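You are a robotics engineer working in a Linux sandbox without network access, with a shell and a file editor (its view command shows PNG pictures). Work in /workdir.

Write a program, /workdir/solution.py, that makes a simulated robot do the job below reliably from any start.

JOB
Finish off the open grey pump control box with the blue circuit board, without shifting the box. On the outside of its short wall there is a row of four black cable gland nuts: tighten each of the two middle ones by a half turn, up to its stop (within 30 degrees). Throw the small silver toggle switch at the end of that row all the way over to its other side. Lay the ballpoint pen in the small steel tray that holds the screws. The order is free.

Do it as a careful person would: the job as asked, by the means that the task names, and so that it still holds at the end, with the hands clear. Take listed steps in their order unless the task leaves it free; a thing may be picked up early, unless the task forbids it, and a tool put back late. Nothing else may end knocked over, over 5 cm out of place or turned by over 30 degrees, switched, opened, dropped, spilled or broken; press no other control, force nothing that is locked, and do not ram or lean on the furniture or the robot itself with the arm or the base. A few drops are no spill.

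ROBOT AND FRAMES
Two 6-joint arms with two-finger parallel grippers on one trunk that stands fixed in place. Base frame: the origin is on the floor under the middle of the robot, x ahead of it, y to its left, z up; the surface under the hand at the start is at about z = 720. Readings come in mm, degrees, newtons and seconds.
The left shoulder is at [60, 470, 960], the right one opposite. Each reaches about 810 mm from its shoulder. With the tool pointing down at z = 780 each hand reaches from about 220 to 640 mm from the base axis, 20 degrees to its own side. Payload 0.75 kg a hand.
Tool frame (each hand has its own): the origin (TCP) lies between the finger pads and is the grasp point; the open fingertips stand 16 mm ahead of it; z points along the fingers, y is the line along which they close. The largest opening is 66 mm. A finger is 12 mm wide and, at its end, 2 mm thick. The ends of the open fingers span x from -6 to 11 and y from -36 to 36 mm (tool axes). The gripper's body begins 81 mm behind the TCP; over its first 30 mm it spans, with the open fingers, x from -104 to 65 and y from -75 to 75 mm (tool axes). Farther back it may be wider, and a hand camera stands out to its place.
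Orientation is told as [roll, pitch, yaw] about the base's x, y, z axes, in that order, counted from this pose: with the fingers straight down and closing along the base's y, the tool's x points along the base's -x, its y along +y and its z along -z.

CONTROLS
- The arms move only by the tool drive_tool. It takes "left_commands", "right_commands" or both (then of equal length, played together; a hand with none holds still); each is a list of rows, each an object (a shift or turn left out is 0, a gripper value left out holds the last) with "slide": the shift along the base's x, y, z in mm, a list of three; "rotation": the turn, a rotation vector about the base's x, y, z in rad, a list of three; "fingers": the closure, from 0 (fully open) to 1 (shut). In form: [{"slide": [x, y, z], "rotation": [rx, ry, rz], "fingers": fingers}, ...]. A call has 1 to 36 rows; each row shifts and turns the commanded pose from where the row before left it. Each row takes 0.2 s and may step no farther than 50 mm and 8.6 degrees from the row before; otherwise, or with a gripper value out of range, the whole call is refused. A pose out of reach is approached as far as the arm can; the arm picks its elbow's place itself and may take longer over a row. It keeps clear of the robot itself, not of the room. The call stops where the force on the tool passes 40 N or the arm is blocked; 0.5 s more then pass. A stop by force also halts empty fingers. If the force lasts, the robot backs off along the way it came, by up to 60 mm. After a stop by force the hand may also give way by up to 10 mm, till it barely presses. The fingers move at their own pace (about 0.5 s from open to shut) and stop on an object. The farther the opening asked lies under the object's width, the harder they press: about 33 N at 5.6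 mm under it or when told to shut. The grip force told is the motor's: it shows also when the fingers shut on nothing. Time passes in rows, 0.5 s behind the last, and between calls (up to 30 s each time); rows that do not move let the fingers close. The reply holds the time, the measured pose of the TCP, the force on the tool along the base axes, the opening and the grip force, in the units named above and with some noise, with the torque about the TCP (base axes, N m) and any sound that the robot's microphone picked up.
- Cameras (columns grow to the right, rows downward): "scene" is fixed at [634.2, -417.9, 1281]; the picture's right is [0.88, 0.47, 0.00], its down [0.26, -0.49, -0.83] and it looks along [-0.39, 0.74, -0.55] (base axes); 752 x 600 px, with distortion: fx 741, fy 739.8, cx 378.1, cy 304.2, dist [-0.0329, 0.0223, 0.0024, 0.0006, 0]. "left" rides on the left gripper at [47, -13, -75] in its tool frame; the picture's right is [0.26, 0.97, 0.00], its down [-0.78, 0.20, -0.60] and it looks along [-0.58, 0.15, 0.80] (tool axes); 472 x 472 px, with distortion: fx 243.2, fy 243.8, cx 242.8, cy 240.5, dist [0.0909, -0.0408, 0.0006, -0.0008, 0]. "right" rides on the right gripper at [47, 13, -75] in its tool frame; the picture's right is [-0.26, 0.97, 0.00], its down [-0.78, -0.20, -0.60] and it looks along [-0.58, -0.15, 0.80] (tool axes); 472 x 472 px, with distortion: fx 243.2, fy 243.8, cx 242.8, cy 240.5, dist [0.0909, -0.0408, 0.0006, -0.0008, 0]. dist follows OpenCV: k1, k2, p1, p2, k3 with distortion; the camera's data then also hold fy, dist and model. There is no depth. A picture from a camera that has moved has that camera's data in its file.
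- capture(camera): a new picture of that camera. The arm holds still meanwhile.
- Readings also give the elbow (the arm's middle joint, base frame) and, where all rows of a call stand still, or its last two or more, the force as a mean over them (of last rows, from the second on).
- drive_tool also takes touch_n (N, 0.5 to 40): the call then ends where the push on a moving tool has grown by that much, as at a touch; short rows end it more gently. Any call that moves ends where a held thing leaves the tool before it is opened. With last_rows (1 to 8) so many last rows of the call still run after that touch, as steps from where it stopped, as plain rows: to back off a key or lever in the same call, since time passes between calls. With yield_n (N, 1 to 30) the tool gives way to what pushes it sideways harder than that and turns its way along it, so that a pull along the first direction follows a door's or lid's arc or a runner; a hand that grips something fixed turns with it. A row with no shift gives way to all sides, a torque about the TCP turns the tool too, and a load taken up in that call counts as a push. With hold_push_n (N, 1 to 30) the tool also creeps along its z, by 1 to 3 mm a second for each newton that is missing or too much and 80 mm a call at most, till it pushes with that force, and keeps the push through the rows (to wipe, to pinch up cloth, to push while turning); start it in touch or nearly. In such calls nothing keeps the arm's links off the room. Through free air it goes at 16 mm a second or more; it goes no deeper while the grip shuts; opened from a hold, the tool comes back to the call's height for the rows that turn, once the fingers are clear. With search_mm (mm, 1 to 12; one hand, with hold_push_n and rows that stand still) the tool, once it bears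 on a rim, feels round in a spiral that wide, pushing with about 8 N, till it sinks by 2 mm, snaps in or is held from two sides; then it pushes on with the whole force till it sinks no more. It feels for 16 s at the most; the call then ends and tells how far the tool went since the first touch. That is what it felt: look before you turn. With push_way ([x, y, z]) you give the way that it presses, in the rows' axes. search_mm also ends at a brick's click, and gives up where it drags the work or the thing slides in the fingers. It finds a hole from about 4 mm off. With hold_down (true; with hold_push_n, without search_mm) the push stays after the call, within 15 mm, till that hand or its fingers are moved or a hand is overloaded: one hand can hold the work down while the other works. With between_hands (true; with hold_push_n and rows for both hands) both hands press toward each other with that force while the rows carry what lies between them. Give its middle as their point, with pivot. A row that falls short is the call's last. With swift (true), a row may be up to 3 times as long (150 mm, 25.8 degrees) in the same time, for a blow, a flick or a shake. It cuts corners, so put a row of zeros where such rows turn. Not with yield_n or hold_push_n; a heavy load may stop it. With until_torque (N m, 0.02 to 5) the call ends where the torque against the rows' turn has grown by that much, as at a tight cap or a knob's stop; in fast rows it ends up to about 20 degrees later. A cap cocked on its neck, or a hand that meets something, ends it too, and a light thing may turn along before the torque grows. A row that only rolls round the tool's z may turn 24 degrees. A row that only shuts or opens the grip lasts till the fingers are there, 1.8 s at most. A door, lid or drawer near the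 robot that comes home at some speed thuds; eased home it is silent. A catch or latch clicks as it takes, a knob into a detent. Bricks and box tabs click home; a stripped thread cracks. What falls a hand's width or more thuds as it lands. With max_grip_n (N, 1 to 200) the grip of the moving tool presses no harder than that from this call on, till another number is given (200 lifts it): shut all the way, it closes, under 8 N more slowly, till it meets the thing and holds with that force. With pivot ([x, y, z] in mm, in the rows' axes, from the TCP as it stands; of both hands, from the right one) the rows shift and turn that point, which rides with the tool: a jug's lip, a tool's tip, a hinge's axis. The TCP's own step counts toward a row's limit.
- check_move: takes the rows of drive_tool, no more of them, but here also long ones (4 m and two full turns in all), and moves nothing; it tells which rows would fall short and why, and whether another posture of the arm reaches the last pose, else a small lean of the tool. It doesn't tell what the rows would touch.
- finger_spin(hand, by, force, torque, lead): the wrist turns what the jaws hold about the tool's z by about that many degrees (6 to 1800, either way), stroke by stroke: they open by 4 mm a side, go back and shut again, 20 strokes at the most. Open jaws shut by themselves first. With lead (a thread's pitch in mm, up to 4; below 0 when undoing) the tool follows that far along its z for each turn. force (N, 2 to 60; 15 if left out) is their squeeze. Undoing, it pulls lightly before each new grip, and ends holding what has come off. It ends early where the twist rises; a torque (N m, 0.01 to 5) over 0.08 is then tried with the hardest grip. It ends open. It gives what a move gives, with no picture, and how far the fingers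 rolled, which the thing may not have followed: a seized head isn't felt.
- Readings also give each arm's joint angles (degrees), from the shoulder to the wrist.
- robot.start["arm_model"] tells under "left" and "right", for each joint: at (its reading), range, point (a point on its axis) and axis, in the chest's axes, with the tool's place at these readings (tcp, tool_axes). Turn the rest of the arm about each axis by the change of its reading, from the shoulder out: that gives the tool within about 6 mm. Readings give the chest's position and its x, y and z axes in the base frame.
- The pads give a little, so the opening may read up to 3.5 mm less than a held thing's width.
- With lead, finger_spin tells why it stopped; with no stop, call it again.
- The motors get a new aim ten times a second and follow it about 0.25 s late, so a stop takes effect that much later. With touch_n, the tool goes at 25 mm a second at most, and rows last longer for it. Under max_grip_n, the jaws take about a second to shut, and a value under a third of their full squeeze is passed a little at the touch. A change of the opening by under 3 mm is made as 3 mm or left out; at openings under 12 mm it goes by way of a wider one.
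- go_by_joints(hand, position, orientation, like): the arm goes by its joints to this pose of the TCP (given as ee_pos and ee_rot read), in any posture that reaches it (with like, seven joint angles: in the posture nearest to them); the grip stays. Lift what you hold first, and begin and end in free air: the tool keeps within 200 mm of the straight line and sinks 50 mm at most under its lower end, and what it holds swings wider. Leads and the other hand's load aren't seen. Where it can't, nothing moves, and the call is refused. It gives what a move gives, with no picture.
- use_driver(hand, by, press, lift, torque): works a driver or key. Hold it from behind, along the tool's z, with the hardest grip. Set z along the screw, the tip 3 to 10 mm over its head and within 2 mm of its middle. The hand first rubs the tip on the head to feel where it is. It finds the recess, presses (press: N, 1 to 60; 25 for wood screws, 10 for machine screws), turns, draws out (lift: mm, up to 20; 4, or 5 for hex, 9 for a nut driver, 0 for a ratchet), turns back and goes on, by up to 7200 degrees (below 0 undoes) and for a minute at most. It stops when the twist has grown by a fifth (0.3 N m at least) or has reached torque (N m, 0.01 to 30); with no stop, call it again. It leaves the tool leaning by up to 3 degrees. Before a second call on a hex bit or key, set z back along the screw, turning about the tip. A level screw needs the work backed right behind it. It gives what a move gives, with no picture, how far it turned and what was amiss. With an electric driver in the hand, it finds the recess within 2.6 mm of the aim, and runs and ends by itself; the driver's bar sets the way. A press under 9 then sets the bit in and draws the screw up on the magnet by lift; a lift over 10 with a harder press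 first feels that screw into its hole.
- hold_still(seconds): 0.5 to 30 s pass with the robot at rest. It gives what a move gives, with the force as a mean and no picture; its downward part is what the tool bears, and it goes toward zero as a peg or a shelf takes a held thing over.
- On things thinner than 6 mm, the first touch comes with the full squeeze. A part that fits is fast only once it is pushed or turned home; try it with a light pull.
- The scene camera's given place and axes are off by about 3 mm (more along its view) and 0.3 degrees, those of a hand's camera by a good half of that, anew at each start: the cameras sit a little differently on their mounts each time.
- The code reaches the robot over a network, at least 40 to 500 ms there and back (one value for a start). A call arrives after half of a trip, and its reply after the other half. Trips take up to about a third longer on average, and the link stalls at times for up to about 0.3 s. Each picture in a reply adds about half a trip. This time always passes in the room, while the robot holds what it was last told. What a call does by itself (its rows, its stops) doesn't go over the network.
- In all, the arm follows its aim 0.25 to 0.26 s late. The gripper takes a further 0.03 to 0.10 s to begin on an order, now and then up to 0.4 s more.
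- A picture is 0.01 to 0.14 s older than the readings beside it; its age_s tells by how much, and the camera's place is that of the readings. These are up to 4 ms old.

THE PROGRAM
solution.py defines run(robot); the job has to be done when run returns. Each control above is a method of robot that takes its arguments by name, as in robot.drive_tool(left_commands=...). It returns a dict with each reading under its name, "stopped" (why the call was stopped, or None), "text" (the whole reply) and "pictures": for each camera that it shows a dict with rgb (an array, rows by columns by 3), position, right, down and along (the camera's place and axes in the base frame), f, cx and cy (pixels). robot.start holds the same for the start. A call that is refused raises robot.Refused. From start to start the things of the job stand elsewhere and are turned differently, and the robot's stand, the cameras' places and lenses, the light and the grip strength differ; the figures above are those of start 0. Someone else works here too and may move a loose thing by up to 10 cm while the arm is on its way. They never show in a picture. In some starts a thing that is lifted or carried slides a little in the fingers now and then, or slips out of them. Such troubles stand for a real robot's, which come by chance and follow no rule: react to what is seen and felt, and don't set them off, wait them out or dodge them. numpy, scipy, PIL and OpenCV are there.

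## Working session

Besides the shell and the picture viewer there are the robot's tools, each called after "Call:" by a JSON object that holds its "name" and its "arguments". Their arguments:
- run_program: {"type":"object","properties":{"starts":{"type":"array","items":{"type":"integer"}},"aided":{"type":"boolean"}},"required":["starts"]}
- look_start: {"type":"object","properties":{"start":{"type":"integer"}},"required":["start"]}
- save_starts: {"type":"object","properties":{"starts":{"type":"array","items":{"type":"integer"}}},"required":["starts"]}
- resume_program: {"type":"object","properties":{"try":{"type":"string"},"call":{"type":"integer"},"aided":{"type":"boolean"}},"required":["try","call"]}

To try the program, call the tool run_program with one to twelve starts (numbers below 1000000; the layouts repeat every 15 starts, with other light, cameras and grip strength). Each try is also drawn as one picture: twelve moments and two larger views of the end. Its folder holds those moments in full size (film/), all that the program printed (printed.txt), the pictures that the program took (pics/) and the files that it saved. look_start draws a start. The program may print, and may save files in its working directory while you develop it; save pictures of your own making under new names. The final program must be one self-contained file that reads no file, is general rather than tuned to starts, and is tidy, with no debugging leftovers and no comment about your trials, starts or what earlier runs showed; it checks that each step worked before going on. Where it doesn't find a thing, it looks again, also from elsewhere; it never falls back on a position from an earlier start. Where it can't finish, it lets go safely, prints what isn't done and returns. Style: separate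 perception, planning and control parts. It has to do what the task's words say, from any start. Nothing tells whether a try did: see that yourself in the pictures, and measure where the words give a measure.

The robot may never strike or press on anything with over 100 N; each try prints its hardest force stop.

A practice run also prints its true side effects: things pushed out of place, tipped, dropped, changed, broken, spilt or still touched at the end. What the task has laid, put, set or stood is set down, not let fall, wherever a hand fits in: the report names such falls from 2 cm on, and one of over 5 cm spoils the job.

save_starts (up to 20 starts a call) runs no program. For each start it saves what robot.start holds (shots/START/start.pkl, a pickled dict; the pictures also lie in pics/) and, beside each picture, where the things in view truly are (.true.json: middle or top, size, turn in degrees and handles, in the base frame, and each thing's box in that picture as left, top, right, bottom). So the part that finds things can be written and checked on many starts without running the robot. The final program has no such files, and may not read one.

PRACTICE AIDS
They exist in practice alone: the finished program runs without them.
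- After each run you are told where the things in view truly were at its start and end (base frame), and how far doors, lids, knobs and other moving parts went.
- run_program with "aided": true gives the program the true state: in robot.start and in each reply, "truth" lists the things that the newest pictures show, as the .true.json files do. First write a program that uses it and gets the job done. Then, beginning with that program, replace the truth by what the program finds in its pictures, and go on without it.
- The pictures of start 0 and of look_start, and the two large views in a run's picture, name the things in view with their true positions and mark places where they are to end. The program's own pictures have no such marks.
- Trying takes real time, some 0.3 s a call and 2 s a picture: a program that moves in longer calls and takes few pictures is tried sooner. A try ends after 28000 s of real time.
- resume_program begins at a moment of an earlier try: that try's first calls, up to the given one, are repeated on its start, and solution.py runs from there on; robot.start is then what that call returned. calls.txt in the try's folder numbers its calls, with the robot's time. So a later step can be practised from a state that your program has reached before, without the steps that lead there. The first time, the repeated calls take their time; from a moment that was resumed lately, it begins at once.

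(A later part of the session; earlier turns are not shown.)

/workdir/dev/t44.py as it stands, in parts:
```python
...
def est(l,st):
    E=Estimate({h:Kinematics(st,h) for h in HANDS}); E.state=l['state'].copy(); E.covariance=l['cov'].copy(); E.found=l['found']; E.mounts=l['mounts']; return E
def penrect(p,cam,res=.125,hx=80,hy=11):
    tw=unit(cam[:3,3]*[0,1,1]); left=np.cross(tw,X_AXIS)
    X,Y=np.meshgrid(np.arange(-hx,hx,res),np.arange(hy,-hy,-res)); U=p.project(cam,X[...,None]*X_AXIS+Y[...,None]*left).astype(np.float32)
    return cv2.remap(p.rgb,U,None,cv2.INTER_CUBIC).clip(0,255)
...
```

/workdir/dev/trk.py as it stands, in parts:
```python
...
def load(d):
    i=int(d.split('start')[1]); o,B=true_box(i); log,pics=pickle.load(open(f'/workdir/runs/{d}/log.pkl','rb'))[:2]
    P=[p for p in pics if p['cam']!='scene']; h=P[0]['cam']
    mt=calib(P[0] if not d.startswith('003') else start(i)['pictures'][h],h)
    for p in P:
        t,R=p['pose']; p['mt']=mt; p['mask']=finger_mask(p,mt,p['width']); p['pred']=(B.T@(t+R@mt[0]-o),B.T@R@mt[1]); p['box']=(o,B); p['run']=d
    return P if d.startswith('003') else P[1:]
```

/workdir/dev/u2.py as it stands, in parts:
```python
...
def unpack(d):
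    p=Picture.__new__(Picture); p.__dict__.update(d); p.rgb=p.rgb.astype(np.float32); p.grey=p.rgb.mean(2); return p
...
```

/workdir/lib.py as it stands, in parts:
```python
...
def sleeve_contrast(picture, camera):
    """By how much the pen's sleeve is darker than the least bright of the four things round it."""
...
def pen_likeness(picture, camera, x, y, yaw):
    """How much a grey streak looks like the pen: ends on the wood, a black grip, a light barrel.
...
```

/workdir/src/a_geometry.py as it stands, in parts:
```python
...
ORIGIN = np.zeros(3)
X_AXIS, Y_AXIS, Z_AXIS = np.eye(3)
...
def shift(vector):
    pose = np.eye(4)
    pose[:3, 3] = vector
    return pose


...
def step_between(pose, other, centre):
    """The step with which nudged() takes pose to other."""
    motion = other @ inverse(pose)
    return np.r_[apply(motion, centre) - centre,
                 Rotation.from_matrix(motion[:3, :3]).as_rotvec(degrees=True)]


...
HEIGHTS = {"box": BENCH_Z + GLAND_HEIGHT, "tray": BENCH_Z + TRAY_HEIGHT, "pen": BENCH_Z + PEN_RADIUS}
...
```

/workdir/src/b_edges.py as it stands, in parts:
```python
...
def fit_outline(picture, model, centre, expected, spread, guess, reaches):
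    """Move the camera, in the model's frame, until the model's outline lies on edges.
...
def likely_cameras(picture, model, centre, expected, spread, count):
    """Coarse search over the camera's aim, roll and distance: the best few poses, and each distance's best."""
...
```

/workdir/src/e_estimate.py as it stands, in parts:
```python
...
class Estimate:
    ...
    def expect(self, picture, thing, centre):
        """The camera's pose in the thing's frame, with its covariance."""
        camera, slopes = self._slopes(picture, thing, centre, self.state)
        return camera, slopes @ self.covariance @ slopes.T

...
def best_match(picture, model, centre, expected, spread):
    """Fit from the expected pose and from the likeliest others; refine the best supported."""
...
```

View /workdir/v/t82.png

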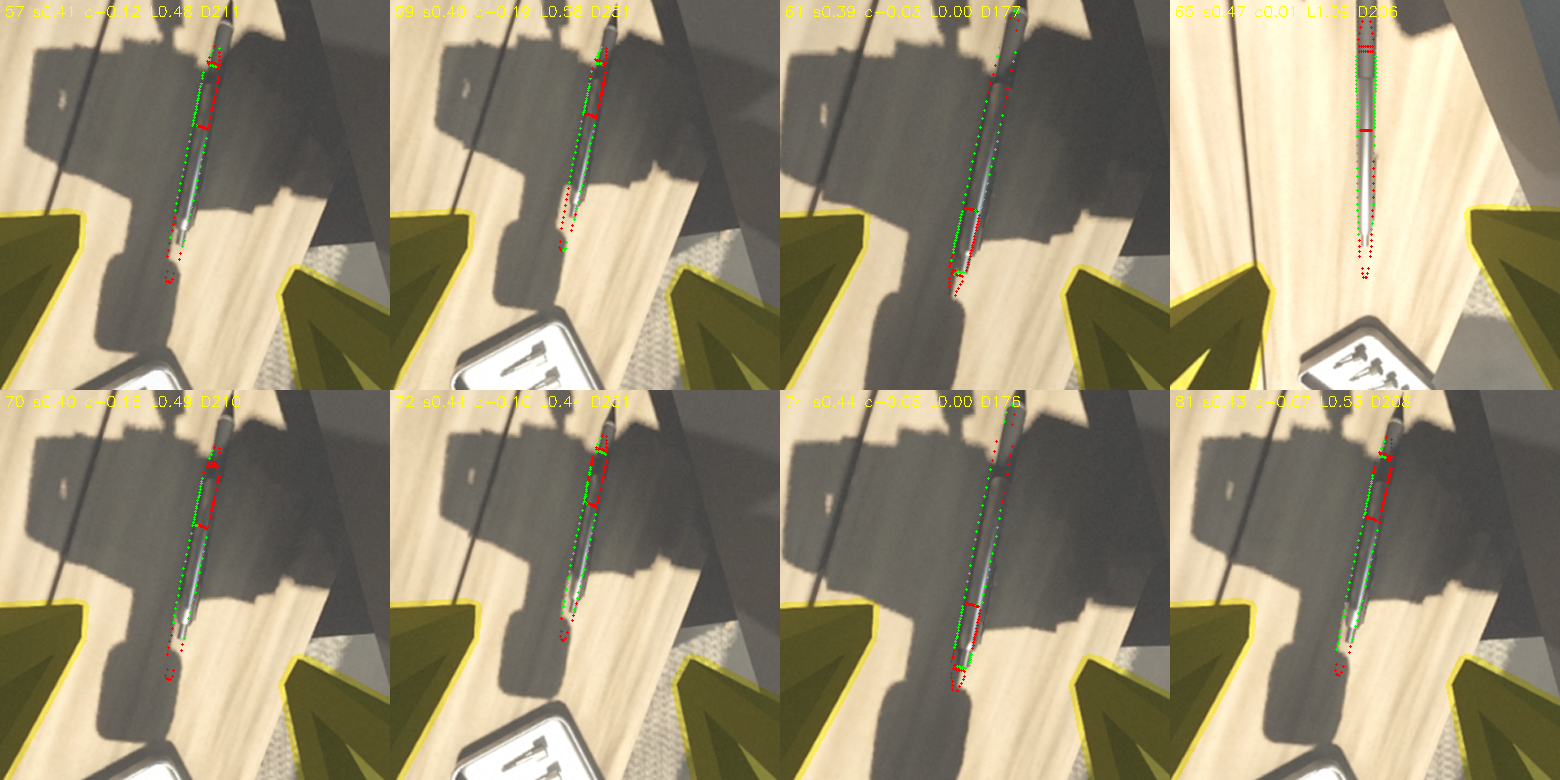

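```bash
cd /workdir; sed -n 200,300p runs/030_start216/out.txt | cut -c1-150; cat src/d_things.py
```

```text
l travel<_overviews [238.1 261.2 991.1] miss [ 1.5 1.2 -2.7] w 65.9 F 5 | 180.0 180.0 25.0 [-1 -3 0]
l travel<park [ 296.8 423.5 1034.8] miss [0.2 0.4 0.8] w 65.9 F 5 | 180.0 180.0 25.0 [-1 -3 0]
r travel<_overviews [ 235.5 -260.3 991. ] miss [-1.1 -0.3 -2.8] w 65.6 F 7 | 180.0 180.0 25.0 [-1 -3 0]
r travel<park [ 296.8 -423.5 1035.6] miss [ 0.2 -0.6 1.5] w 65.6 F 1 | 180.0 180.0 25.0 [-1 -3 0]
l travel<_overviews [198.2 61.6 992.1] miss [ 1.3 0.2 -1.7] w 65.9 F 3 | 180.0 180.0 25.0 [-1 -3 0]
SUPPOSE pen left 1.19 [240.6 -62.5 51. ]
look 51 left pen [-6.3 -1.8 -1.6 0.2 -0.2 -1.4] sup 0.54 strain 0.2
l travel<park [ 296.1 423.8 1035.6] miss [-0.5 0.7 1.6] w 65.9 F 6 | 180.0 180.0 25.0 [-1 -3 0]
r travel<_sights [326.9 75.3 846.9] miss [1. 1.9 1.4] w 65.6 F 15 | 180.0 180.0 25.0 [-1 -3 0]
match 52 tray_outline 0.73 9.0
look 52 right tray [ -3.6 0.4 -10.3 0.6 -2. 0.5] sup 0.74 strain 5.2
r travel<_sights [240.4 -57.5 838.1] miss [-0.7 -0.5 -0.8] w 65.6 F 5 | 180.0 180.0 25.0 [-1 -3 0]
match 53 pen_outline 0.5 0.9
match 53 pen_outline 0.37 8.7
match 54 pen_outline 0.51 1.0
look 54 right pen [ 9.9 -9.4 -0.2 -0.2 -0.2 -0. ] sup 0.51 strain 1.0
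r travel<park [ 296.9 -422.8 1034.2] miss [0.3 0.1 0.2] w 65.6 F 1 | 180.0 180.0 25.0 [-1 -3 0]
l travel<_sights [348.8 133.6 840. ] miss [ 2.1 -0. -1.8] w 65.9 F 8 | 180.0 180.0 25.0 [-1 -3 0]
match 55 tray_outline 0.92 1.7
look 55 left tray [ 7.1 3.4 0.6 -0.4 -0.3 -1.2] sup 0.92 strain 1.7
l travel<_sights [276.4 -16.1 826.5] miss [1.6 0.7 1.8] w 65.9 F 2 | 180.0 180.0 25.0 [-1 -3 0]
match 56 pen_outline 0.41 1.1
match 56 pen_outline 0.35 11.3
match 57 pen_outline 0.41 1.1
l travel<_sights [295.4 -1.1 862.2] miss [ 3.7 0.4 -1.4] w 65.9 F 3 | 180.0 180.0 25.0 [-1 -3 0]
match 58 pen_outline 0.6 14.7
match 58 pen_outline 0.37 0.5
match 59 pen_outline 0.4 0.7
l travel<_sights [263.1 -28.1 794.2] miss [ 1.6 0.7 -0.4] w 65.9 F 6 | 180.0 180.0 25.0 [-1 -3 0]
match 60 pen_outline 0.41 0.3
match 60 pen_outline 0.42 5.2
match 61 pen_outline 0.39 6.2
FAIL the pen is not seen where it should be
l travel<_sights [337. 96.9 854.7] miss [ 0.5 -0.8 4.8] w 65.9 F 2 | 180.0 180.0 25.0 [-1 -3 0]
match 62 tray_outline 0.92 0.2
look 62 left tray [ 0.9 0.9 0. 0.3 0.2 -0.4] sup 0.92 strain 0.2
l travel<park [ 295.1 423.6 1036.2] miss [-1.5 0.5 2.2] w 65.9 F 4 | 180.0 180.0 25.0 [-1 -3 0]
r travel<_sights [336.4 72.7 851. ] miss [-1. 0.9 3.4] w 65.6 F 18 | 180.0 180.0 25.0 [-1 -3 0]
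match 63 tray_outline 0.95 6.4
look 63 right tray [ 7.2 8.7 12.5 1. -0.6 -0.2] sup 0.95 strain 6.4
r travel<_sights [233.3 -59.1 837. ] miss [ 0.5 -1.8 -1.8] w 65.6 F 4 | 180.0 180.0 25.0 [-1 -3 0]
match 64 pen_outline 0.48 4.1
match 64 pen_outline 0.46 0.6
match 65 pen_outline 0.47 0.7
r travel<_sights [232.1 -58. 884.8] miss [-0.7 -0.7 0.9] w 65.6 F 7 | 180.0 180.0 25.0 [-1 -3 0]
match 66 pen_outline 0.49 0.6
match 66 pen_outline 0.51 4.9
match 67 pen_outline 0.5 0.8
look 67 right pen [ 4.8 -1.3 -0.1 -0.2 -0.4 0.3] sup 0.5 strain 0.8
r travel<park [ 296. -421.5 1034.7] miss [-0.6 1.4 0.6] w 65.6 F 5 | 180.0 180.0 25.0 [-1 -3 0]
l travel<_sights [351.6 134.5 841.2] miss [ 1.5 -1.6 -0.5] w 65.9 F 6 | 180.0 180.0 25.0 [-1 -3 0]
match 68 tray_outline 0.89 0.1
look 68 left tray [-0.3 0.4 0.3 -0. -0.1 0.2] sup 0.89 strain 0.1
l travel<_sights [275.4 -18.9 826.5] miss [1.4 0. 1.8] w 65.9 F 11 | 180.0 180.0 25.0 [-1 -3 0]
match 69 pen_outline 0.41 0.6
match 69 pen_outline 0.36 0.9
match 70 pen_outline 0.4 0.1
l travel<_sights [290.5 -3.1 863.1] miss [-0.5 0.4 -0.5] w 65.9 F 9 | 180.0 180.0 25.0 [-1 -3 0]
match 71 pen_outline 0.42 0.9
match 71 pen_outline 0.43 2.5
match 72 pen_outline 0.44 1.0
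l travel<_sights [259.8 -29. 795. ] miss [-1.1 1.9 0.3] w 65.9 F 12 | 180.0 180.0 25.0 [-1 -3 0]
match 73 pen_outline 0.41 0.1
match 73 pen_outline 0.42 3.5
match 74 pen_outline 0.44 3.5
FAIL the pen is not seen where it should be
l travel<_sights [339.8 96.2 854.7] miss [ 1.9 -1.7 4.8] w 65.9 F 6 | 180.0 180.0 25.0 [-1 -3 0]
match 75 tray_outline 0.92 0.2
look 75 left tray [-0.4 -0.5 -0.1 -0. 0.4 -0.1] sup 0.92 strain 0.2
l travel<park [ 295.8 422.8 1035.9] miss [-0.8 -0.3 1.9] w 65.9 F 5 | 180.0 180.0 25.0 [-1 -3 0]
r travel<_sights [318.4 72.1 850. ] miss [-0.7 -0.2 4.4] w 65.6 F 15 | 180.0 180.0 25.0 [-1 -3 0]
match 76 tray_outline 0.95 1.4
look 76 right tray [ 5.2 0.6 1.3 -0. 0.3 0.4] sup 0.95 strain 1.4
r travel<_sights [233. -59.4 835.7] miss [ 0.7 -1.1 -3.2] w 65.6 F 13 | 180.0 180.0 25.0 [-1 -3 0]
match 77 pen_outline 0.47 4.4
match 77 pen_outline 0.48 2.5
match 78 pen_outline 0.48 0.5
look 78 right pen [ 1.7 -0.8 -0.6 -0.1 -0.2 -0.2] sup 0.48 strain 0.5
r travel<park [ 298.6 -422.7 1034.3] miss [2. 0.2 0.2] w 65.6 F 4 | 180.0 180.0 25.0 [-1 -3 0]
l travel<_sights [351.7 136.5 840.8] miss [ 0.8 -0.2 -1. ] w 65.9 F 7 | 180.0 180.0 25.0 [-1 -3 0]
match 79 tray_outline 0.89 0.1
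look 79 left tray [-0.5 0.9 0.6 0.1 -0.2 0.1] sup 0.89 strain 0.1
l travel<_sights [275.4 -20.7 824.9] miss [ 1.4 -1.6 0.1] w 65.9 F 6 | 180.0 180.0 25.0 [-1 -3 0]
match 80 pen_outline 0.44 0.3
match 80 pen_outline 0.36 0.8
match 81 pen_outline 0.43 0.9
l travel<_sights [293.3 -3.4 863.4] miss [ 2.5 0.2 -0.1] w 65.9 F 6 | 180.0 180.0 25.0 [-1 -3 0]
match 82 pen_outline 0.58 11.7
match 82 pen_outline 0.35 0.6
match 83 pen_outline 0.56 11.4
look 83 left pen [23.3 -3.5 0.7 -0. 0.3 -0.4] sup 0.59 strain 0.3
l travel<_pick [238.7 -54.2 765.9] miss [ 2.1 -2.5 3.9] w 25.9 F 2 | 180.0 180.0 25.0 [-1 -3 0]
match 84 pen_outline 0.62 0.9
look 84 left pen [ 0.2 -0.3 -0.6 0.1 0.3 0.5] sup 0.62 strain 0.9
l move<_pick [229. -61.6 741.6] miss [ 1.8 -0.4 1.1] w 25.9 F 7 | 180.0 180.0 25.0 [-1 -3 0]
match 85 pen_outline 0.62 1.3
look 85 left pen [-0.4 -0.9 -0.3 0.1 0.1 0.1] sup 0.62 strain 1.3
l settle<_pick [227.9 -60.6 742.2] miss [ 0.5 -0.2 0.7] w 25.9 F 14 | 180.0 180.0 25.0 [-1 -3 0]
l move<_pick [221.8 -69.2 727.2] miss [ 2.3 -1.5 4.3] w 25.9 F 4 | 180.0 180.0 25.0 [-1 -3 0]
l relax<_pick [221.5 -69.2 727.7] miss [-0.2 -0. 0.5] w 25.9 F 13 | 180.0 180.0 25.0 [-1 -3 0]
l grip<_pick [221.9 -69.8 727.9] miss [ 0.1 -0.6 0.8] w 14.4 F 2 | 180.0 180.0 25.0 [-1 -3 0]


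# ======================================================================================
# Perception: things on the bench
# ======================================================================================

def rim_outline(_picture=None, _camera=None):
    """The bright rim of the box round its gland end, with the bosses in the corners."""
    edges = []
    for side, y in zip((-1, 1), RIM_Y):
        boss = np.array([RIM_X[0] + BOSS_RADIUS, y - side * BOSS_RADIUS, RIM_Z])
        facing = side * 135
        edges += [arc(boss, BOSS_RADIUS - 0.5, facing - 45, facing + 45, 8),
                  arc(boss, BOSS_RADIUS - 1, facing + 125, facing + 235, 12),
                  arc(boss, BOSS_HOLE_RADIUS, 360, 30, 12)]
        for inset, sense in ((0, -side), (RIM_WIDTH, side)):
            ends = [[x, y - side * inset, RIM_Z] for x in (boss[0] + BOSS_RADIUS, 110)]
            edges.append(straight_edge(*ends[::sense], 18))
    for inset, sense in ((0, -1), (RIM_WIDTH, 1)):
        ends = [[RIM_X[0] + inset, y, RIM_Z] for y in np.add(RIM_Y, [2 * BOSS_RADIUS, -2 * BOSS_RADIUS])]
        edges.append(straight_edge(*ends[::sense], 30))
    return joined(edges)


def tray_outline(_picture=None, _camera=None):
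    """The rim of the tray, which is colder in colour than the wood round it."""
    corners = [arc(np.r_[(TRAY_HALF_SIZE - TRAY_CORNER_RADIUS) * signs, 0], TRAY_CORNER_RADIUS,
                   90 - 90 * k, -90 * k, 9)
               for k, signs in enumerate(((1, 1), (1, -1), (-1, -1), (-1, 1)))]
    return joined(corners + [straight_edge(one.points[-1], other.points[0], 24)
                             for one, other in zip(corners, corners[1:] + corners[:1])])


def pen_surface(camera, along, across):
    """Points on the side of the pen that faces the camera, or beside the pen."""
    along, across = (part[..., None] for part in np.broadcast_arrays(along, across))
    towards = unit(camera[:3, 3] * [0, 1, 1])
    bulge = np.sqrt(np.maximum(np.interp(along, *PEN_PROFILE.T) ** 2 - across ** 2, 0))
    return along * X_AXIS + across * np.cross(towards, X_AXIS) + bulge * towards


def pen_outline(_picture=None, camera=shift(500 * Z_AXIS)):
    """The pen's flanks, which are dark up to the barrel, and the ends of its ring and sleeve."""
    def edge(points, signed):
        return Outline(points, unit(np.gradient(points, axis=0)), np.broadcast_to(signed, len(points)))

    along = np.r_[-65:-55:2, -51:-22:1.5, -18:58:4, 63, 67]
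    edges = [edge(pen_surface(camera, along, side * np.interp(along, *PEN_PROFILE.T))[::side],
                  along[::side] < PEN_SLEEVE[1]) for side in (-1, 1)]
    edges += [edge(pen_surface(camera, x, np.linspace(3, -3, count)[::sense]), True)
              for x, sense, count in ((PEN_RING[0], 1, 8), (PEN_RING[1], -1, 8), (PEN_SLEEVE[1], 1, 20))]
    return joined(edges + [edge(pen_surface(camera, PEN_HALF_LENGTH, np.linspace(-1, 1, 3)), False)])


def sleeve_contrast(picture, camera):
    """By how much the pen's sleeve is darker than the least bright of the four things round it."""
    def levels(along, across):
        points = pen_surface(camera, np.array(along, float)[:, None], np.array(across, float))
        return np.log(10 + picture.brightness(picture.project(camera, points))).mean(1)

    core, length = np.linspace(-2.5, 2.5, 6), np.arange(PEN_SLEEVE[0] + 4, PEN_SLEEVE[1] - 3)
    sleeve = levels(length, core)
    ring = levels(np.arange(-2, 2.1, 0.5) + np.mean(PEN_RING), core).max()
    cone = levels(PEN_RING[0] - np.arange(2, 5), core).min()
    barrel = levels(PEN_SLEEVE[1] + np.arange(3, 14), core).mean()
    sides = [np.median(levels(length, side * np.arange(6, 9)) - sleeve) for side in (-1, 1)]
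    return min(ring - sleeve[:6].mean(), 2 * (ring - cone), barrel - sleeve[-8:].mean(),
               np.mean(sides) + min(sides))


def pen_likeness(picture, camera, x, y, yaw):
    """How much a grey streak looks like the pen: ends on the wood, a black grip, a light barrel.

    Gives the place near by at which the score is highest.
    """
    along, across = np.meshgrid(np.arange(-110.0, 111), np.arange(-19.0, 20))
    body = np.clip(np.interp(along, *PEN_PROFILE.T, -9, -9) + 1.5 - np.abs(across), 0, 2)
    shading = body * np.where(along < PEN_SLEEVE[1], 1, np.abs(across) / 8 - 0.3)

    def correlation(patch, template):
        relief = np.median(patch[np.abs(across[:, 0]) > 8], axis=0) - patch
        return cv2.matchTemplate(relief, template[3:-3, 20:-20].astype(np.float32), cv2.TM_CCOEFF_NORMED)

    pose = shift([x, y, HEIGHTS["pen"]]) @ turn(Z_AXIS * yaw)
    pixels = picture.project(camera, apply(pose, np.stack([along, across, 0 * along], axis=-1)))
    patch = np.log(12 + cv2.remap(picture.rgb, pixels.astype(np.float32), None, cv2.INTER_LINEAR))
    warmth, light = patch[..., 0] - patch[..., 2], patch.mean(2)
    _, score, _, (column, row) = cv2.minMaxLoc(correlation(warmth, body) + correlation(light, shading))
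    axis = np.s_[row + 14:row + 19, column:column + 181]
    step = np.median(light[axis].max(0)[75:135]) - np.median(light[axis].max(0)[38:66])
    blueness = max(0, -0.05 - np.median(warmth[axis][:, 30:150]))
    score = (score * np.clip(0.5 + step, 0, 1) - 3 * blueness) * picture.shows(pixels[axis]).mean()
    return Place(score, *apply(pose, [column - 20, row - 3, 0])[:2], yaw)


def heads_side(picture, camera):
    """1 if the screws' heads lie towards the tray's x, else -1: the side whose pattern repeats."""
    strengths = []
    for side in (-1, 1):
        y, across, x = np.meshgrid(SCREW_ROWS, np.arange(-10.0, 11), side * np.arange(16.0, 23), indexing="ij")
        points = np.stack([x, y + across, 0 * x - 8], axis=-1)
        levels = np.log(10 + picture.brightness(picture.project(camera, points))).mean(2)
        strengths.append(np.median(levels - levels.mean(1, keepdims=True), axis=0).std())
    return 1 if strengths[1] > strengths[0] else -1


def box_places(picture, camera):
    """Rims, ranked by how well they fit and by whether the glands stand beside them."""
    places, spread = [], np.diag(np.square([5, 5, 5, 1.5, 1.5, 2]))
    for score, x, y, yaw in search_bench(picture, camera, rim_outline(), HEIGHTS["box"], np.arange(-90, 91, 2.5), 6):
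        guess = inverse(shift([x, y, HEIGHTS["box"]]) @ turn(Z_AXIS * yaw)) @ camera
        rim = fit_outline(picture, rim_outline, GLAND_ROW, guess, spread, guess, (4, 3, 2, 2))
        glands = fit_outline(picture, gland_outline, GLAND_ROW, rim.camera, spread / 25, rim.camera, (2, 2))
        places.append(Place((score + rim.support + 2 * glands.support) / 4, x, y, yaw))
    return sorted(places, reverse=True)


def tray_places(picture, camera):
    return search_bench(picture.by_warmth(), camera, tray_outline(), HEIGHTS["tray"], range(0, 180, 4), 2)


def pen_places(picture, camera):
    streaks = search_bench(picture.by_warmth(), camera, pen_outline(), HEIGHTS["pen"], range(0, 180, 3), 90)
    return sorted((max(pen_likeness(picture, camera, x, y, yaw + flip) for flip in (0, 180))
                   for _, x, y, yaw in streaks), reverse=True)[:2]


def is_box(_picture, match):
    """Close up, where the hand shades and hides the glands, a weaker match will do."""
    distance = np.linalg.norm(match.camera[:3, 3] - GLAND_ROW)
    return match.support > np.interp(distance, [110, 200], [0.28, 0.42])


def is_tray(picture, match):
    """A weak match counts unless the picture shows the tray clearly somewhere else."""
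    if not 0.35 < match.support < 0.7:
        return match.support >= 0.7
    middle = BENCH_GRID.mean((0, 1))
    place = tray_places(picture, shift([*middle, HEIGHTS["tray"]]) @ match.camera)[0]
    return place.score < MODELS["tray"].clear_score or np.linalg.norm(middle - place[1:3]) < 15


def pen_evidence(picture, match):
    return match.support + sleeve_contrast(picture, match.camera)


def is_pen(picture, match):
    return match.support > 0.4 and pen_evidence(picture, match) > 0.48


def has_pen_colours(picture, camera):
    """Tells the pen from other things with like edges; all of it has to show."""
    return pen_likeness(picture, shift(HEIGHTS["pen"] * Z_AXIS) @ camera, 0, 0, 0).score > 0.4


def well_inside(pen):
    """Whether a pen, given in the tray's frame, has its middle well inside the rim."""
    return np.all(np.abs(pen[:2, 3]) < TRAY_HALF_SIZE - 12)


def pen_in_tray(picture, camera):
    """Whether a picture of the tray from above shows the pen in it, laid or fallen."""
    middle = BENCH_GRID.mean((0, 1))
    dark_end, spread = subset(pen_outline(), pen_outline().signed), np.diag(np.square([9, 7, 4, 0.5, 6, 6]))
    streaks = search_bench(picture, shift([*middle, 0]) @ camera, dark_end, 0, range(0, 360, 5), 15)
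    guesses = [turn(Z_AXIS * flip) @ rest for flip in (0, 180) for rest in pen_rests()]
    guesses += [shift([x - middle[0], y - middle[1], 0]) @ turn(Z_AXIS * yaw) for _, x, y, yaw in streaks]
    matches = (best_match(picture, pen_outline, ORIGIN, inverse(guess) @ camera, spread)
               for guess in guesses if well_inside(guess))
    return any(well_inside(camera @ inverse(match.camera)) and pen_evidence(picture, match) > 0.7 for match in matches)


def seen_grip(picture, mount, grip):
    """The tool in the frame of the pen that it holds, which may have slid from the given grip."""
    match = best_match(picture, pen_outline, ORIGIN, grip @ mount, np.diag(np.square([6, 0.7, 2, 0.3, 5, 1])))
    return match.camera @ inverse(mount) if pen_evidence(picture, match) > 0.6 else grip


# How a thing is found: its likeliest places in an overview and the score that leaves little
# doubt; its outline, the point that matters most, the grey in which its edges show best, and
# the test of a close match.
Model = namedtuple("Model", "places clear_score outline centre prepare convinces")
MODELS = {"box": Model(box_places, 0.41, box_outline, GLAND_ROW, lambda picture: picture, is_box),
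          "tray": Model(tray_places, 0.48, tray_outline, ORIGIN, lambda picture: picture.by_warmth(), is_tray),
          "pen": Model(pen_places, 1.1, pen_outline, ORIGIN, lambda picture: picture, is_pen)}
```

```bash
cd /workdir/dev; cat ../src/b_edges.py; cat u2.py; cat > t86.py <<'E'
from t44 import *
import sys
L,st=pickle.load(open(f'/workdir/runs/{sys.argv[1]}/log.pkl','rb')); ims=[]
for k in map(int,sys.argv[2:]):
    l=L[k]; p=unpack(l['p']); E=est(l,st); ex,sp=E.expect(p,'pen',ORIGIN)
    print(k,'sd',np.sqrt(np.diag(sp)).round(1))
    for g in [ex]+likely_cameras(p,pen_outline,ORIGIN,ex,sp,5):
        m=fit_outline(p,pen_outline,ORIGIN,ex,sp,g,(5,3,2,2))
        print('   ',step_between(ex,m.camera,ORIGIN).round(1),'sup %.2f strain %.1f c %.2f'%(m.support,m.strain,sleeve_contrast(p,m.camera)))
    m=best_match(p,pen_outline,ORIGIN,ex,sp)
    print('  like',pen_likeness(p, shift(HEIGHTS["pen"] * Z_AXIS) @ m.camera, 0, 0, 0))
    ims.append(penrect(p,m.camera,.2,100,14).astype(np.uint8)[:,:,::-1].copy())
cv2.imwrite('/workdir/v/t86.png',np.vstack(ims))
E
python3 t86.py 030_start216 54 57 67 83
```

```text
# ======================================================================================
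# Perception: outlines in pictures
# ======================================================================================

# Points on the edges of a model, the edges' directions there, and for each point whether the
# picture is known to grow brighter towards the edge's left.
Outline = namedtuple("Outline", "points tangents signed")
Match = namedtuple("Match", "camera information support strain")
Place = namedtuple("Place", "score x y yaw")


def joined(outlines):
    return Outline(*(np.concatenate(part) for part in zip(*outlines)))


def subset(outline, keep):
    return Outline(*(part[keep] for part in outline))


def straight_edge(start, end, count, signed=True):
    return Outline(np.linspace(start, end, count),
                   np.tile(unit(np.subtract(end, start)), (count, 1)), np.full(count, signed))


def arc(centre, radius, first, last, count):
    """A level, round edge between two angles."""
    angles = np.radians(np.linspace(first, last, count))
    spokes = np.c_[np.cos(angles), np.sin(angles), np.zeros(count)]
    return Outline(centre + radius * spokes, np.sign(last - first) * np.cross(Z_AXIS, spokes),
                   np.ones(count, bool))


class Picture:
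    """A picture with its lens; one from a hand also keeps the arm's joints and opening."""

    def __init__(self, name, data, joints=None, opening=None):
        self.name, self.joints, self.opening = name, joints, opening
        self.rgb = np.asarray(data["rgb"], np.float32)
        self.grey = self.rgb.mean(2)
        self.size = np.array(self.grey.shape[::-1])
        self.focal = np.array([data["f"], data.get("fy", data["f"])])
        self.middle = np.array([data["cx"], data["cy"]])
        self.distortion = np.array(data.get("dist", np.zeros(5)), float)
        self.told_pose = shift(data["position"])
        self.told_pose[:3, :3] = Rotation.from_matrix(
            np.column_stack([data["right"], data["down"], data["along"]])).as_matrix()
        self.covered = np.zeros(self.grey.shape, np.uint8)

    def by_warmth(self):
        """The same picture with a grey in which wood is light and steel is dark, in sun or shade."""
        result = copy.copy(self)
        result.grey = 100 * ((self.rgb[..., 0] + 12) / (self.rgb[..., 2] + 12)) ** 2
        return result

    def project(self, camera, points):
        local = apply(inverse(camera), points)
        depth = np.maximum(local[..., 2], 1.0)
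        x, y = local[..., 0] / depth, local[..., 1] / depth
        k1, k2, p1, p2, k3 = self.distortion
        r2 = np.minimum(x * x + y * y, 2.0)
        gain = 1 + r2 * (k1 + r2 * (k2 + r2 * k3)) + 2 * np.clip(p1 * y + p2 * x, -0.01, 0.01)
        return np.stack([x * gain + p2 * r2, y * gain + p1 * r2], -1) * self.focal + self.middle

    def ray(self, camera, pixel):
        flat = ((pixel - self.middle) / self.focal).reshape(1, 1, 2)
        flat = cv2.undistortPoints(flat, np.eye(3), self.distortion).ravel()
        return unit(camera[:3, :3] @ np.r_[flat, 1.0])

    def shows(self, pixels):
        inside = np.all((pixels > 3) & (pixels < self.size - 4), axis=-1)
        at = np.clip(pixels, 0, self.size - 1).round().astype(int)
        return inside & (self.covered[at[..., 1], at[..., 0]] == 0)

    def cover(self, camera, corners):
        """Leave out what a convex body hides."""
        hull = cv2.convexHull(self.project(camera, corners).round().astype(np.int32))
        cv2.fillConvexPoly(self.covered, hull, 1)
        cv2.polylines(self.covered, [hull], True, 1, 7)

    def cover_fingers(self, mount):
        self.covered[:] = 0
        for side in (-1, 1):
            sections = [finger_section(side, self.opening, back) for back in (0, 25, 55, 62, 76)]
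            self.cover(mount, np.vstack(sections[:3]))
            self.cover(mount, np.vstack(sections[2:] + [sections[3] + [6, 0, 0],
                                                        sections[4] + [8, 0, 0]]))

    def brightness(self, pixels):
        return map_coordinates(self.grey, [pixels[..., 1], pixels[..., 0]], order=1, mode="nearest")

    def edge_frames(self, camera, outline):
        """Where the outline's points lie in the picture, and the edges' normals there."""
        pixels = self.project(camera, outline.points)
        along = unit(self.project(camera, outline.points + 0.1 * outline.tangents) - pixels)
        return pixels, np.c_[along[:, 1], -along[:, 0]]

    def find_edges(self, camera, outline, reach):
        """The nearest clear edge across each point of the outline: place, normal and weight."""
        pixels, normals = self.edge_frames(camera, outline)
        steps = np.arange(-reach - 1, reach + 1.01, 0.25)
        across = pixels[:, None] + normals[:, None] * steps[:, None]
        along = np.c_[-normals[:, 1], normals[:, 0]][:, None]
        profile = np.mean([self.brightness(across + k * along) for k in (-1, 0, 1)], axis=0)
        slope = 4 * gaussian_filter1d(profile, 3, axis=1, order=1, mode="nearest")
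        slope = np.where(outline.signed[:, None], slope, np.abs(slope))
        peak = (slope >= np.roll(slope, 1, 1)) & (slope >= np.roll(slope, -1, 1))
        peak[:, :3] = peak[:, -3:] = False
        contrast = peak * slope / (gaussian_filter1d(profile, 4, axis=1) + 10)
        best = np.argmax(np.minimum(contrast, 0.12) * np.exp(-0.5 * (steps / reach) ** 2), axis=1)
        weight = np.clip((contrast[np.arange(len(best)), best] - 0.02) / 0.05, 0, 1)
        found = pixels + normals * steps[best, None]
        return found, normals, weight * self.shows(pixels) * self.shows(found)


def fit_outline(picture, model, centre, expected, spread, guess, reaches):
    """Move the camera, in the model's frame, until the model's outline lies on edges.

    expected and spread are the camera's pose and its covariance (of a step about centre) as
    known without this picture; guess is the pose to begin with.
    """
    stiffness = np.linalg.inv(spread)
    step = step_between(expected, guess, centre)
    for reach in reaches:
        outline = model(picture, nudged(expected, step, centre))
        found, normals, weight = picture.find_edges(nudged(expected, step, centre), outline, reach)

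        def misses(trial):
            pixels = picture.project(nudged(expected, trial, centre), outline.points)
            return np.sum((pixels - found) * normals, axis=1)

        for _ in range(3):
            miss = misses(step)
            slopes = np.column_stack([misses(step + 0.01 * e) - miss for e in np.eye(6)]) / 0.01
            trust = 0.4 * weight / (1 + (miss / max(0.6, reach / 3)) ** 2)
            information = slopes.T @ (slopes * trust[:, None])
            step = step - np.linalg.solve(information + stiffness,
                                          slopes.T @ (trust * miss) + stiffness @ step)
    camera = nudged(expected, step, centre)
    shown = picture.shows(picture.project(camera, outline.points)).sum()
    support = np.sum(weight * np.exp(-0.5 * misses(step) ** 2)) / max(shown, 0.4 * len(weight))
    return Match(camera, information, support, step @ stiffness @ step)


def likely_cameras(picture, model, centre, expected, spread, count):
    """Coarse search over the camera's aim, roll and distance: the best few poses, and each distance's best."""
    sight = centre - expected[:3, 3]
    distance, way = np.linalg.norm(sight), unit(sight)
    scale = picture.focal[0] / distance
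    span = int(np.clip(1.6 * scale * np.sqrt(np.linalg.eigvalsh(spread[:3, :3])[-1]), 5, 50))
    rolls = int(min(3 * np.sqrt(way @ spread[3:, 3:] @ way) / 2, 7))
    depths = int(min(3 * np.sqrt(way @ spread[:3, :3] @ way) / distance / 0.035, 7))

    down, right = np.gradient(cv2.GaussianBlur(np.log(picture.grey + 10), (0, 0), 2))
    usable = (1 - cv2.dilate(picture.covered, np.ones((5, 5)))) / (np.hypot(right, down) + 0.03)
    right, down = (np.pad(g * usable, 4 * span) for g in (right, down))
    outline = model(picture, expected)
    outline = subset(outline, np.flatnonzero(outline.signed)[::max(1, outline.signed.sum() // 110)])

    ranked = []
    for roll, depth in itertools.product(range(-rolls, rolls + 1), range(-depths, depths + 1)):
        camera = nudged(expected, np.r_[0.035 * depth * sight, 2 * roll * way], centre)
        pixels, normals = picture.edge_frames(camera, outline)
        votes = np.zeros((2 * span + 1, 2 * span + 1), np.float32)
        for (u, v), (nu, nv) in zip(pixels.round().astype(int) + 2 * span, normals):
            if 0 <= u < picture.size[0] + 4 * span and 0 <= v < picture.size[1] + 4 * span:
                window = np.s_[v:v + 4 * span + 1:2, u:u + 4 * span + 1:2]
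                votes += right[window] * nu + down[window] * nv
        _, score, _, place = cv2.minMaxLoc(votes)
        ranked.append((score, depth, camera, 2 * (np.array(place) - span)))
    cameras, taken = [], set()
    for _, depth, camera, offset in sorted(ranked, key=lambda entry: -entry[0]):
        if len(cameras) < count or depth not in taken:
            seen = picture.ray(camera, picture.project(camera, centre) + offset)
            cameras.append(nudged(camera, np.r_[0, 0, 0, np.degrees(np.cross(seen, way))], camera[:3, 3]))
            taken.add(depth)
    return cameras


BENCH_CELL = 2.0
BENCH_GRID = np.stack(np.meshgrid(np.arange(120, 900, BENCH_CELL), np.arange(-560, 560, BENCH_CELL),
                                  indexing="ij"), axis=-1)


def search_bench(picture, camera, outline, height, yaws, count):
    """Slide and turn a flat outline over the bench; the best few places."""
    pixels = picture.project(camera, np.insert(BENCH_GRID, 2, height + outline.points[:, 2].mean(), -1))
    slopes = np.gradient(cv2.GaussianBlur(np.log(picture.brightness(pixels) + 10), (0, 0), 0.8))
    usable = cv2.erode(picture.shows(pixels).astype(np.float32), np.ones((5, 5)))
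    slopes = [slope * usable / (np.hypot(*slopes) + 0.05) for slope in slopes]
    reach = int(np.hypot(*outline.points.T[:2]).max() / BENCH_CELL) + 2

    scores, turns = np.zeros(usable.shape, np.float32), np.zeros(usable.shape)
    for yaw in yaws:
        pose = turn(Z_AXIS * yaw)
        cells = (apply(pose, outline.points)[:, :2] / BENCH_CELL).round().astype(int) + reach
        stencil = np.zeros((2 * reach + 1, 2 * reach + 1, 2), np.float32)
        np.add.at(stencil, tuple(cells.T), apply(pose, np.cross(Z_AXIS, outline.tangents))[:, :2])
        votes = sum(cv2.filter2D(slope, -1, stencil[..., k] / len(cells), borderType=cv2.BORDER_CONSTANT)
                    for k, slope in enumerate(slopes))
        turns[votes > scores] = yaw
        scores = np.maximum(scores, votes)

    places = []
    for _ in range(count):
        cell = np.unravel_index(scores.argmax(), scores.shape)
        places.append(Place(scores[cell], *BENCH_GRID[cell], turns[cell]))
        scores[np.linalg.norm(BENCH_GRID - BENCH_GRID[cell], axis=-1) < 40] = 0
    return places
import sys,pickle,glob,os; sys.path.insert(0,'/workdir')
from lib import *
from tr import truth
np.set_printoptions(suppress=True,precision=2,linewidth=200)
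def true_box(i):
    t=truth(i%15)['pump gland nut']; yaw=np.degrees(np.arctan2(t['axis'][1],t['axis'][0]))
    return np.r_[t['pivot'],round((yaw+12)/45)*45-12]
def start(i): return pickle.load(open(f'/workdir/shots/{i}/start.pkl','rb'))
def grid(ims,n):
    ims=list(ims)
    while len(ims)%n: ims.append(ims[0]*0)
    return np.vstack([np.hstack(ims[k:k+n]) for k in range(0,len(ims),n)])
def draw(p,cam,ol,centre,z=2,half=(130,100),text=''):
    E,N,w=p.find_edges(cam,ol,2); U=p.project(cam,ol.points); c=p.project(cam,centre).astype(int)-half; c=np.clip(c,0,p.size-2*np.array(half))
    im=(255*(p.rgb[:,:,::-1]/255.)**.7).astype(np.uint8); im[p.covered>0,0]//=2
    im=cv2.resize(im[c[1]:c[1]+2*half[1],c[0]:c[0]+2*half[0]],None,fx=z,fy=z,interpolation=cv2.INTER_CUBIC)
    for u,e,ww in zip(U,E,w): cv2.circle(im,tuple(((u-c+.5)*z-.5).round().astype(int).tolist()),1 if z>1.2 else 0,(0,255,0) if ww>.3 and np.linalg.norm(u-e)<1 else (0,0,255),-1)
    cv2.putText(im,text,(4,16),0,.5,(0,255,255),1)
    return im
def unpack(d):
    p=Picture.__new__(Picture); p.__dict__.update(d); p.rgb=p.rgb.astype(np.float32); p.grey=p.rgb.mean(2); return p
def crop(p,cam,centre,z=3,half=(90,75),gamma=.55,text='',pts=None):
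    c=p.project(cam,np.array(centre,float)).astype(int)-half; c=np.clip(c,0,p.size-2*np.array(half))
    im=(255*(p.rgb[:,:,::-1]/255.)**gamma).astype(np.uint8)
    im=cv2.resize(im[c[1]:c[1]+2*half[1],c[0]:c[0]+2*half[0]],None,fx=z,fy=z,interpolation=cv2.INTER_CUBIC)
    for k,P in enumerate(pts or []):
        for u in p.project(cam,P): cv2.circle(im,tuple(((u-c+.5)*z-.5).round().astype(int).tolist()),1 if z>1.5 else 0,[(0,255,0),(0,0,255),(255,200,0),(255,0,255)][k%4],-1)
    cv2.putText(im,text,(4,16),0,.5,(0,255,255),1)
    return im
54 sd [13.6 13.4  2.3  0.8  0.9  2.5]
    [-0.5 -1.8 -0.1 -0.  -0.1  3.5] sup 0.15 strain 2.0 c -0.49
    [  9.1 -11.6   0.2  -0.2  -0.1  -2.5] sup 0.38 strain 2.1 c -0.02
    [ 9.3 -9.9 -0.3 -0.2 -0.2 -0.7] sup 0.49 strain 1.0 c -0.01
    [  9.2 -10.7   0.2  -0.2  -0.1  -1.6] sup 0.45 strain 1.5 c -0.02
    [ 9.2 -9.8 -0.3 -0.2 -0.2 -0.5] sup 0.49 strain 1.0 c -0.01
    [ 9.3 -9.7 -0.3 -0.2 -0.2 -0.4] sup 0.50 strain 1.0 c -0.01
  like Place(score=np.float64(1.0670056121784022), x=np.float64(6.0), y=np.float64(0.0), yaw=0)
57 sd [4.8 5.  2.8 0.9 0.9 0.9]
    [ 2.4 -1.6 -0.3 -0.2 -0.1 -0.1] sup 0.38 strain 0.4 c -0.14
    [-8.4  4.9  2.6  0.6  0.6 -0. ] sup 0.27 strain 4.4 c -0.02
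    [-7.8  5.   2.5  0.6  0.5  0.1] sup 0.27 strain 4.0 c -0.02
    [-8.   5.   2.5  0.6  0.6  0. ] sup 0.27 strain 4.0 c -0.02
    [-8.   5.   2.5  0.6  0.6  0. ] sup 0.27 strain 4.1 c -0.02
    [-8.1  5.   2.6  0.6  0.6  0. ] sup 0.27 strain 4.2 c -0.02
    [-7.4  5.1  2.3  0.6  0.5  0.1] sup 0.27 strain 3.7 c -0.02
  like Place(score=np.float64(0.4813617615409978), x=np.float64(-20.0), y=np.float64(3.0), yaw=0)
67 sd [5.8 5.3 2.5 0.9 0.9 1. ]
    [ 5.1 -1.3 -0.2 -0.2 -0.5  0.2] sup 0.49 strain 0.9 c 0.02
    [ 4.5 -1.3 -0.2 -0.2 -0.4  0.2] sup 0.50 strain 0.7 c 0.03
    [ 4.8 -1.3 -0.1 -0.2 -0.4  0.3] sup 0.50 strain 0.8 c 0.03
    [ 7.8 -1.5  0.1 -0.2 -0.7  0. ] sup 0.49 strain 2.0 c -0.01
  like Place(score=np.float64(1.1956717612335037), x=np.float64(-8.0), y=np.float64(0.0), yaw=0)
83 sd [4.9 5.3 3.3 0.9 0.9 0.8]
    [ 3.  -0.2 -1.7 -0.1 -0.4 -0.2] sup 0.37 strain 0.4 c -0.13
    [15.5 -1.8 -8.  -0.4 -2.1 -0.6] sup 0.56 strain 11.4 c 0.16
    [-3.6 -4.3  1.6 -0.2  0.4  0.8] sup 0.27 strain 1.6 c -0.10
    [-1.  -6.3  1.1 -0.6  0.3 -0.1] sup 0.23 strain 1.9 c -0.03
  like Place(score=np.float64(0.4863047731515452), x=np.float64(-4.0), y=np.float64(2.0), yaw=0)
```

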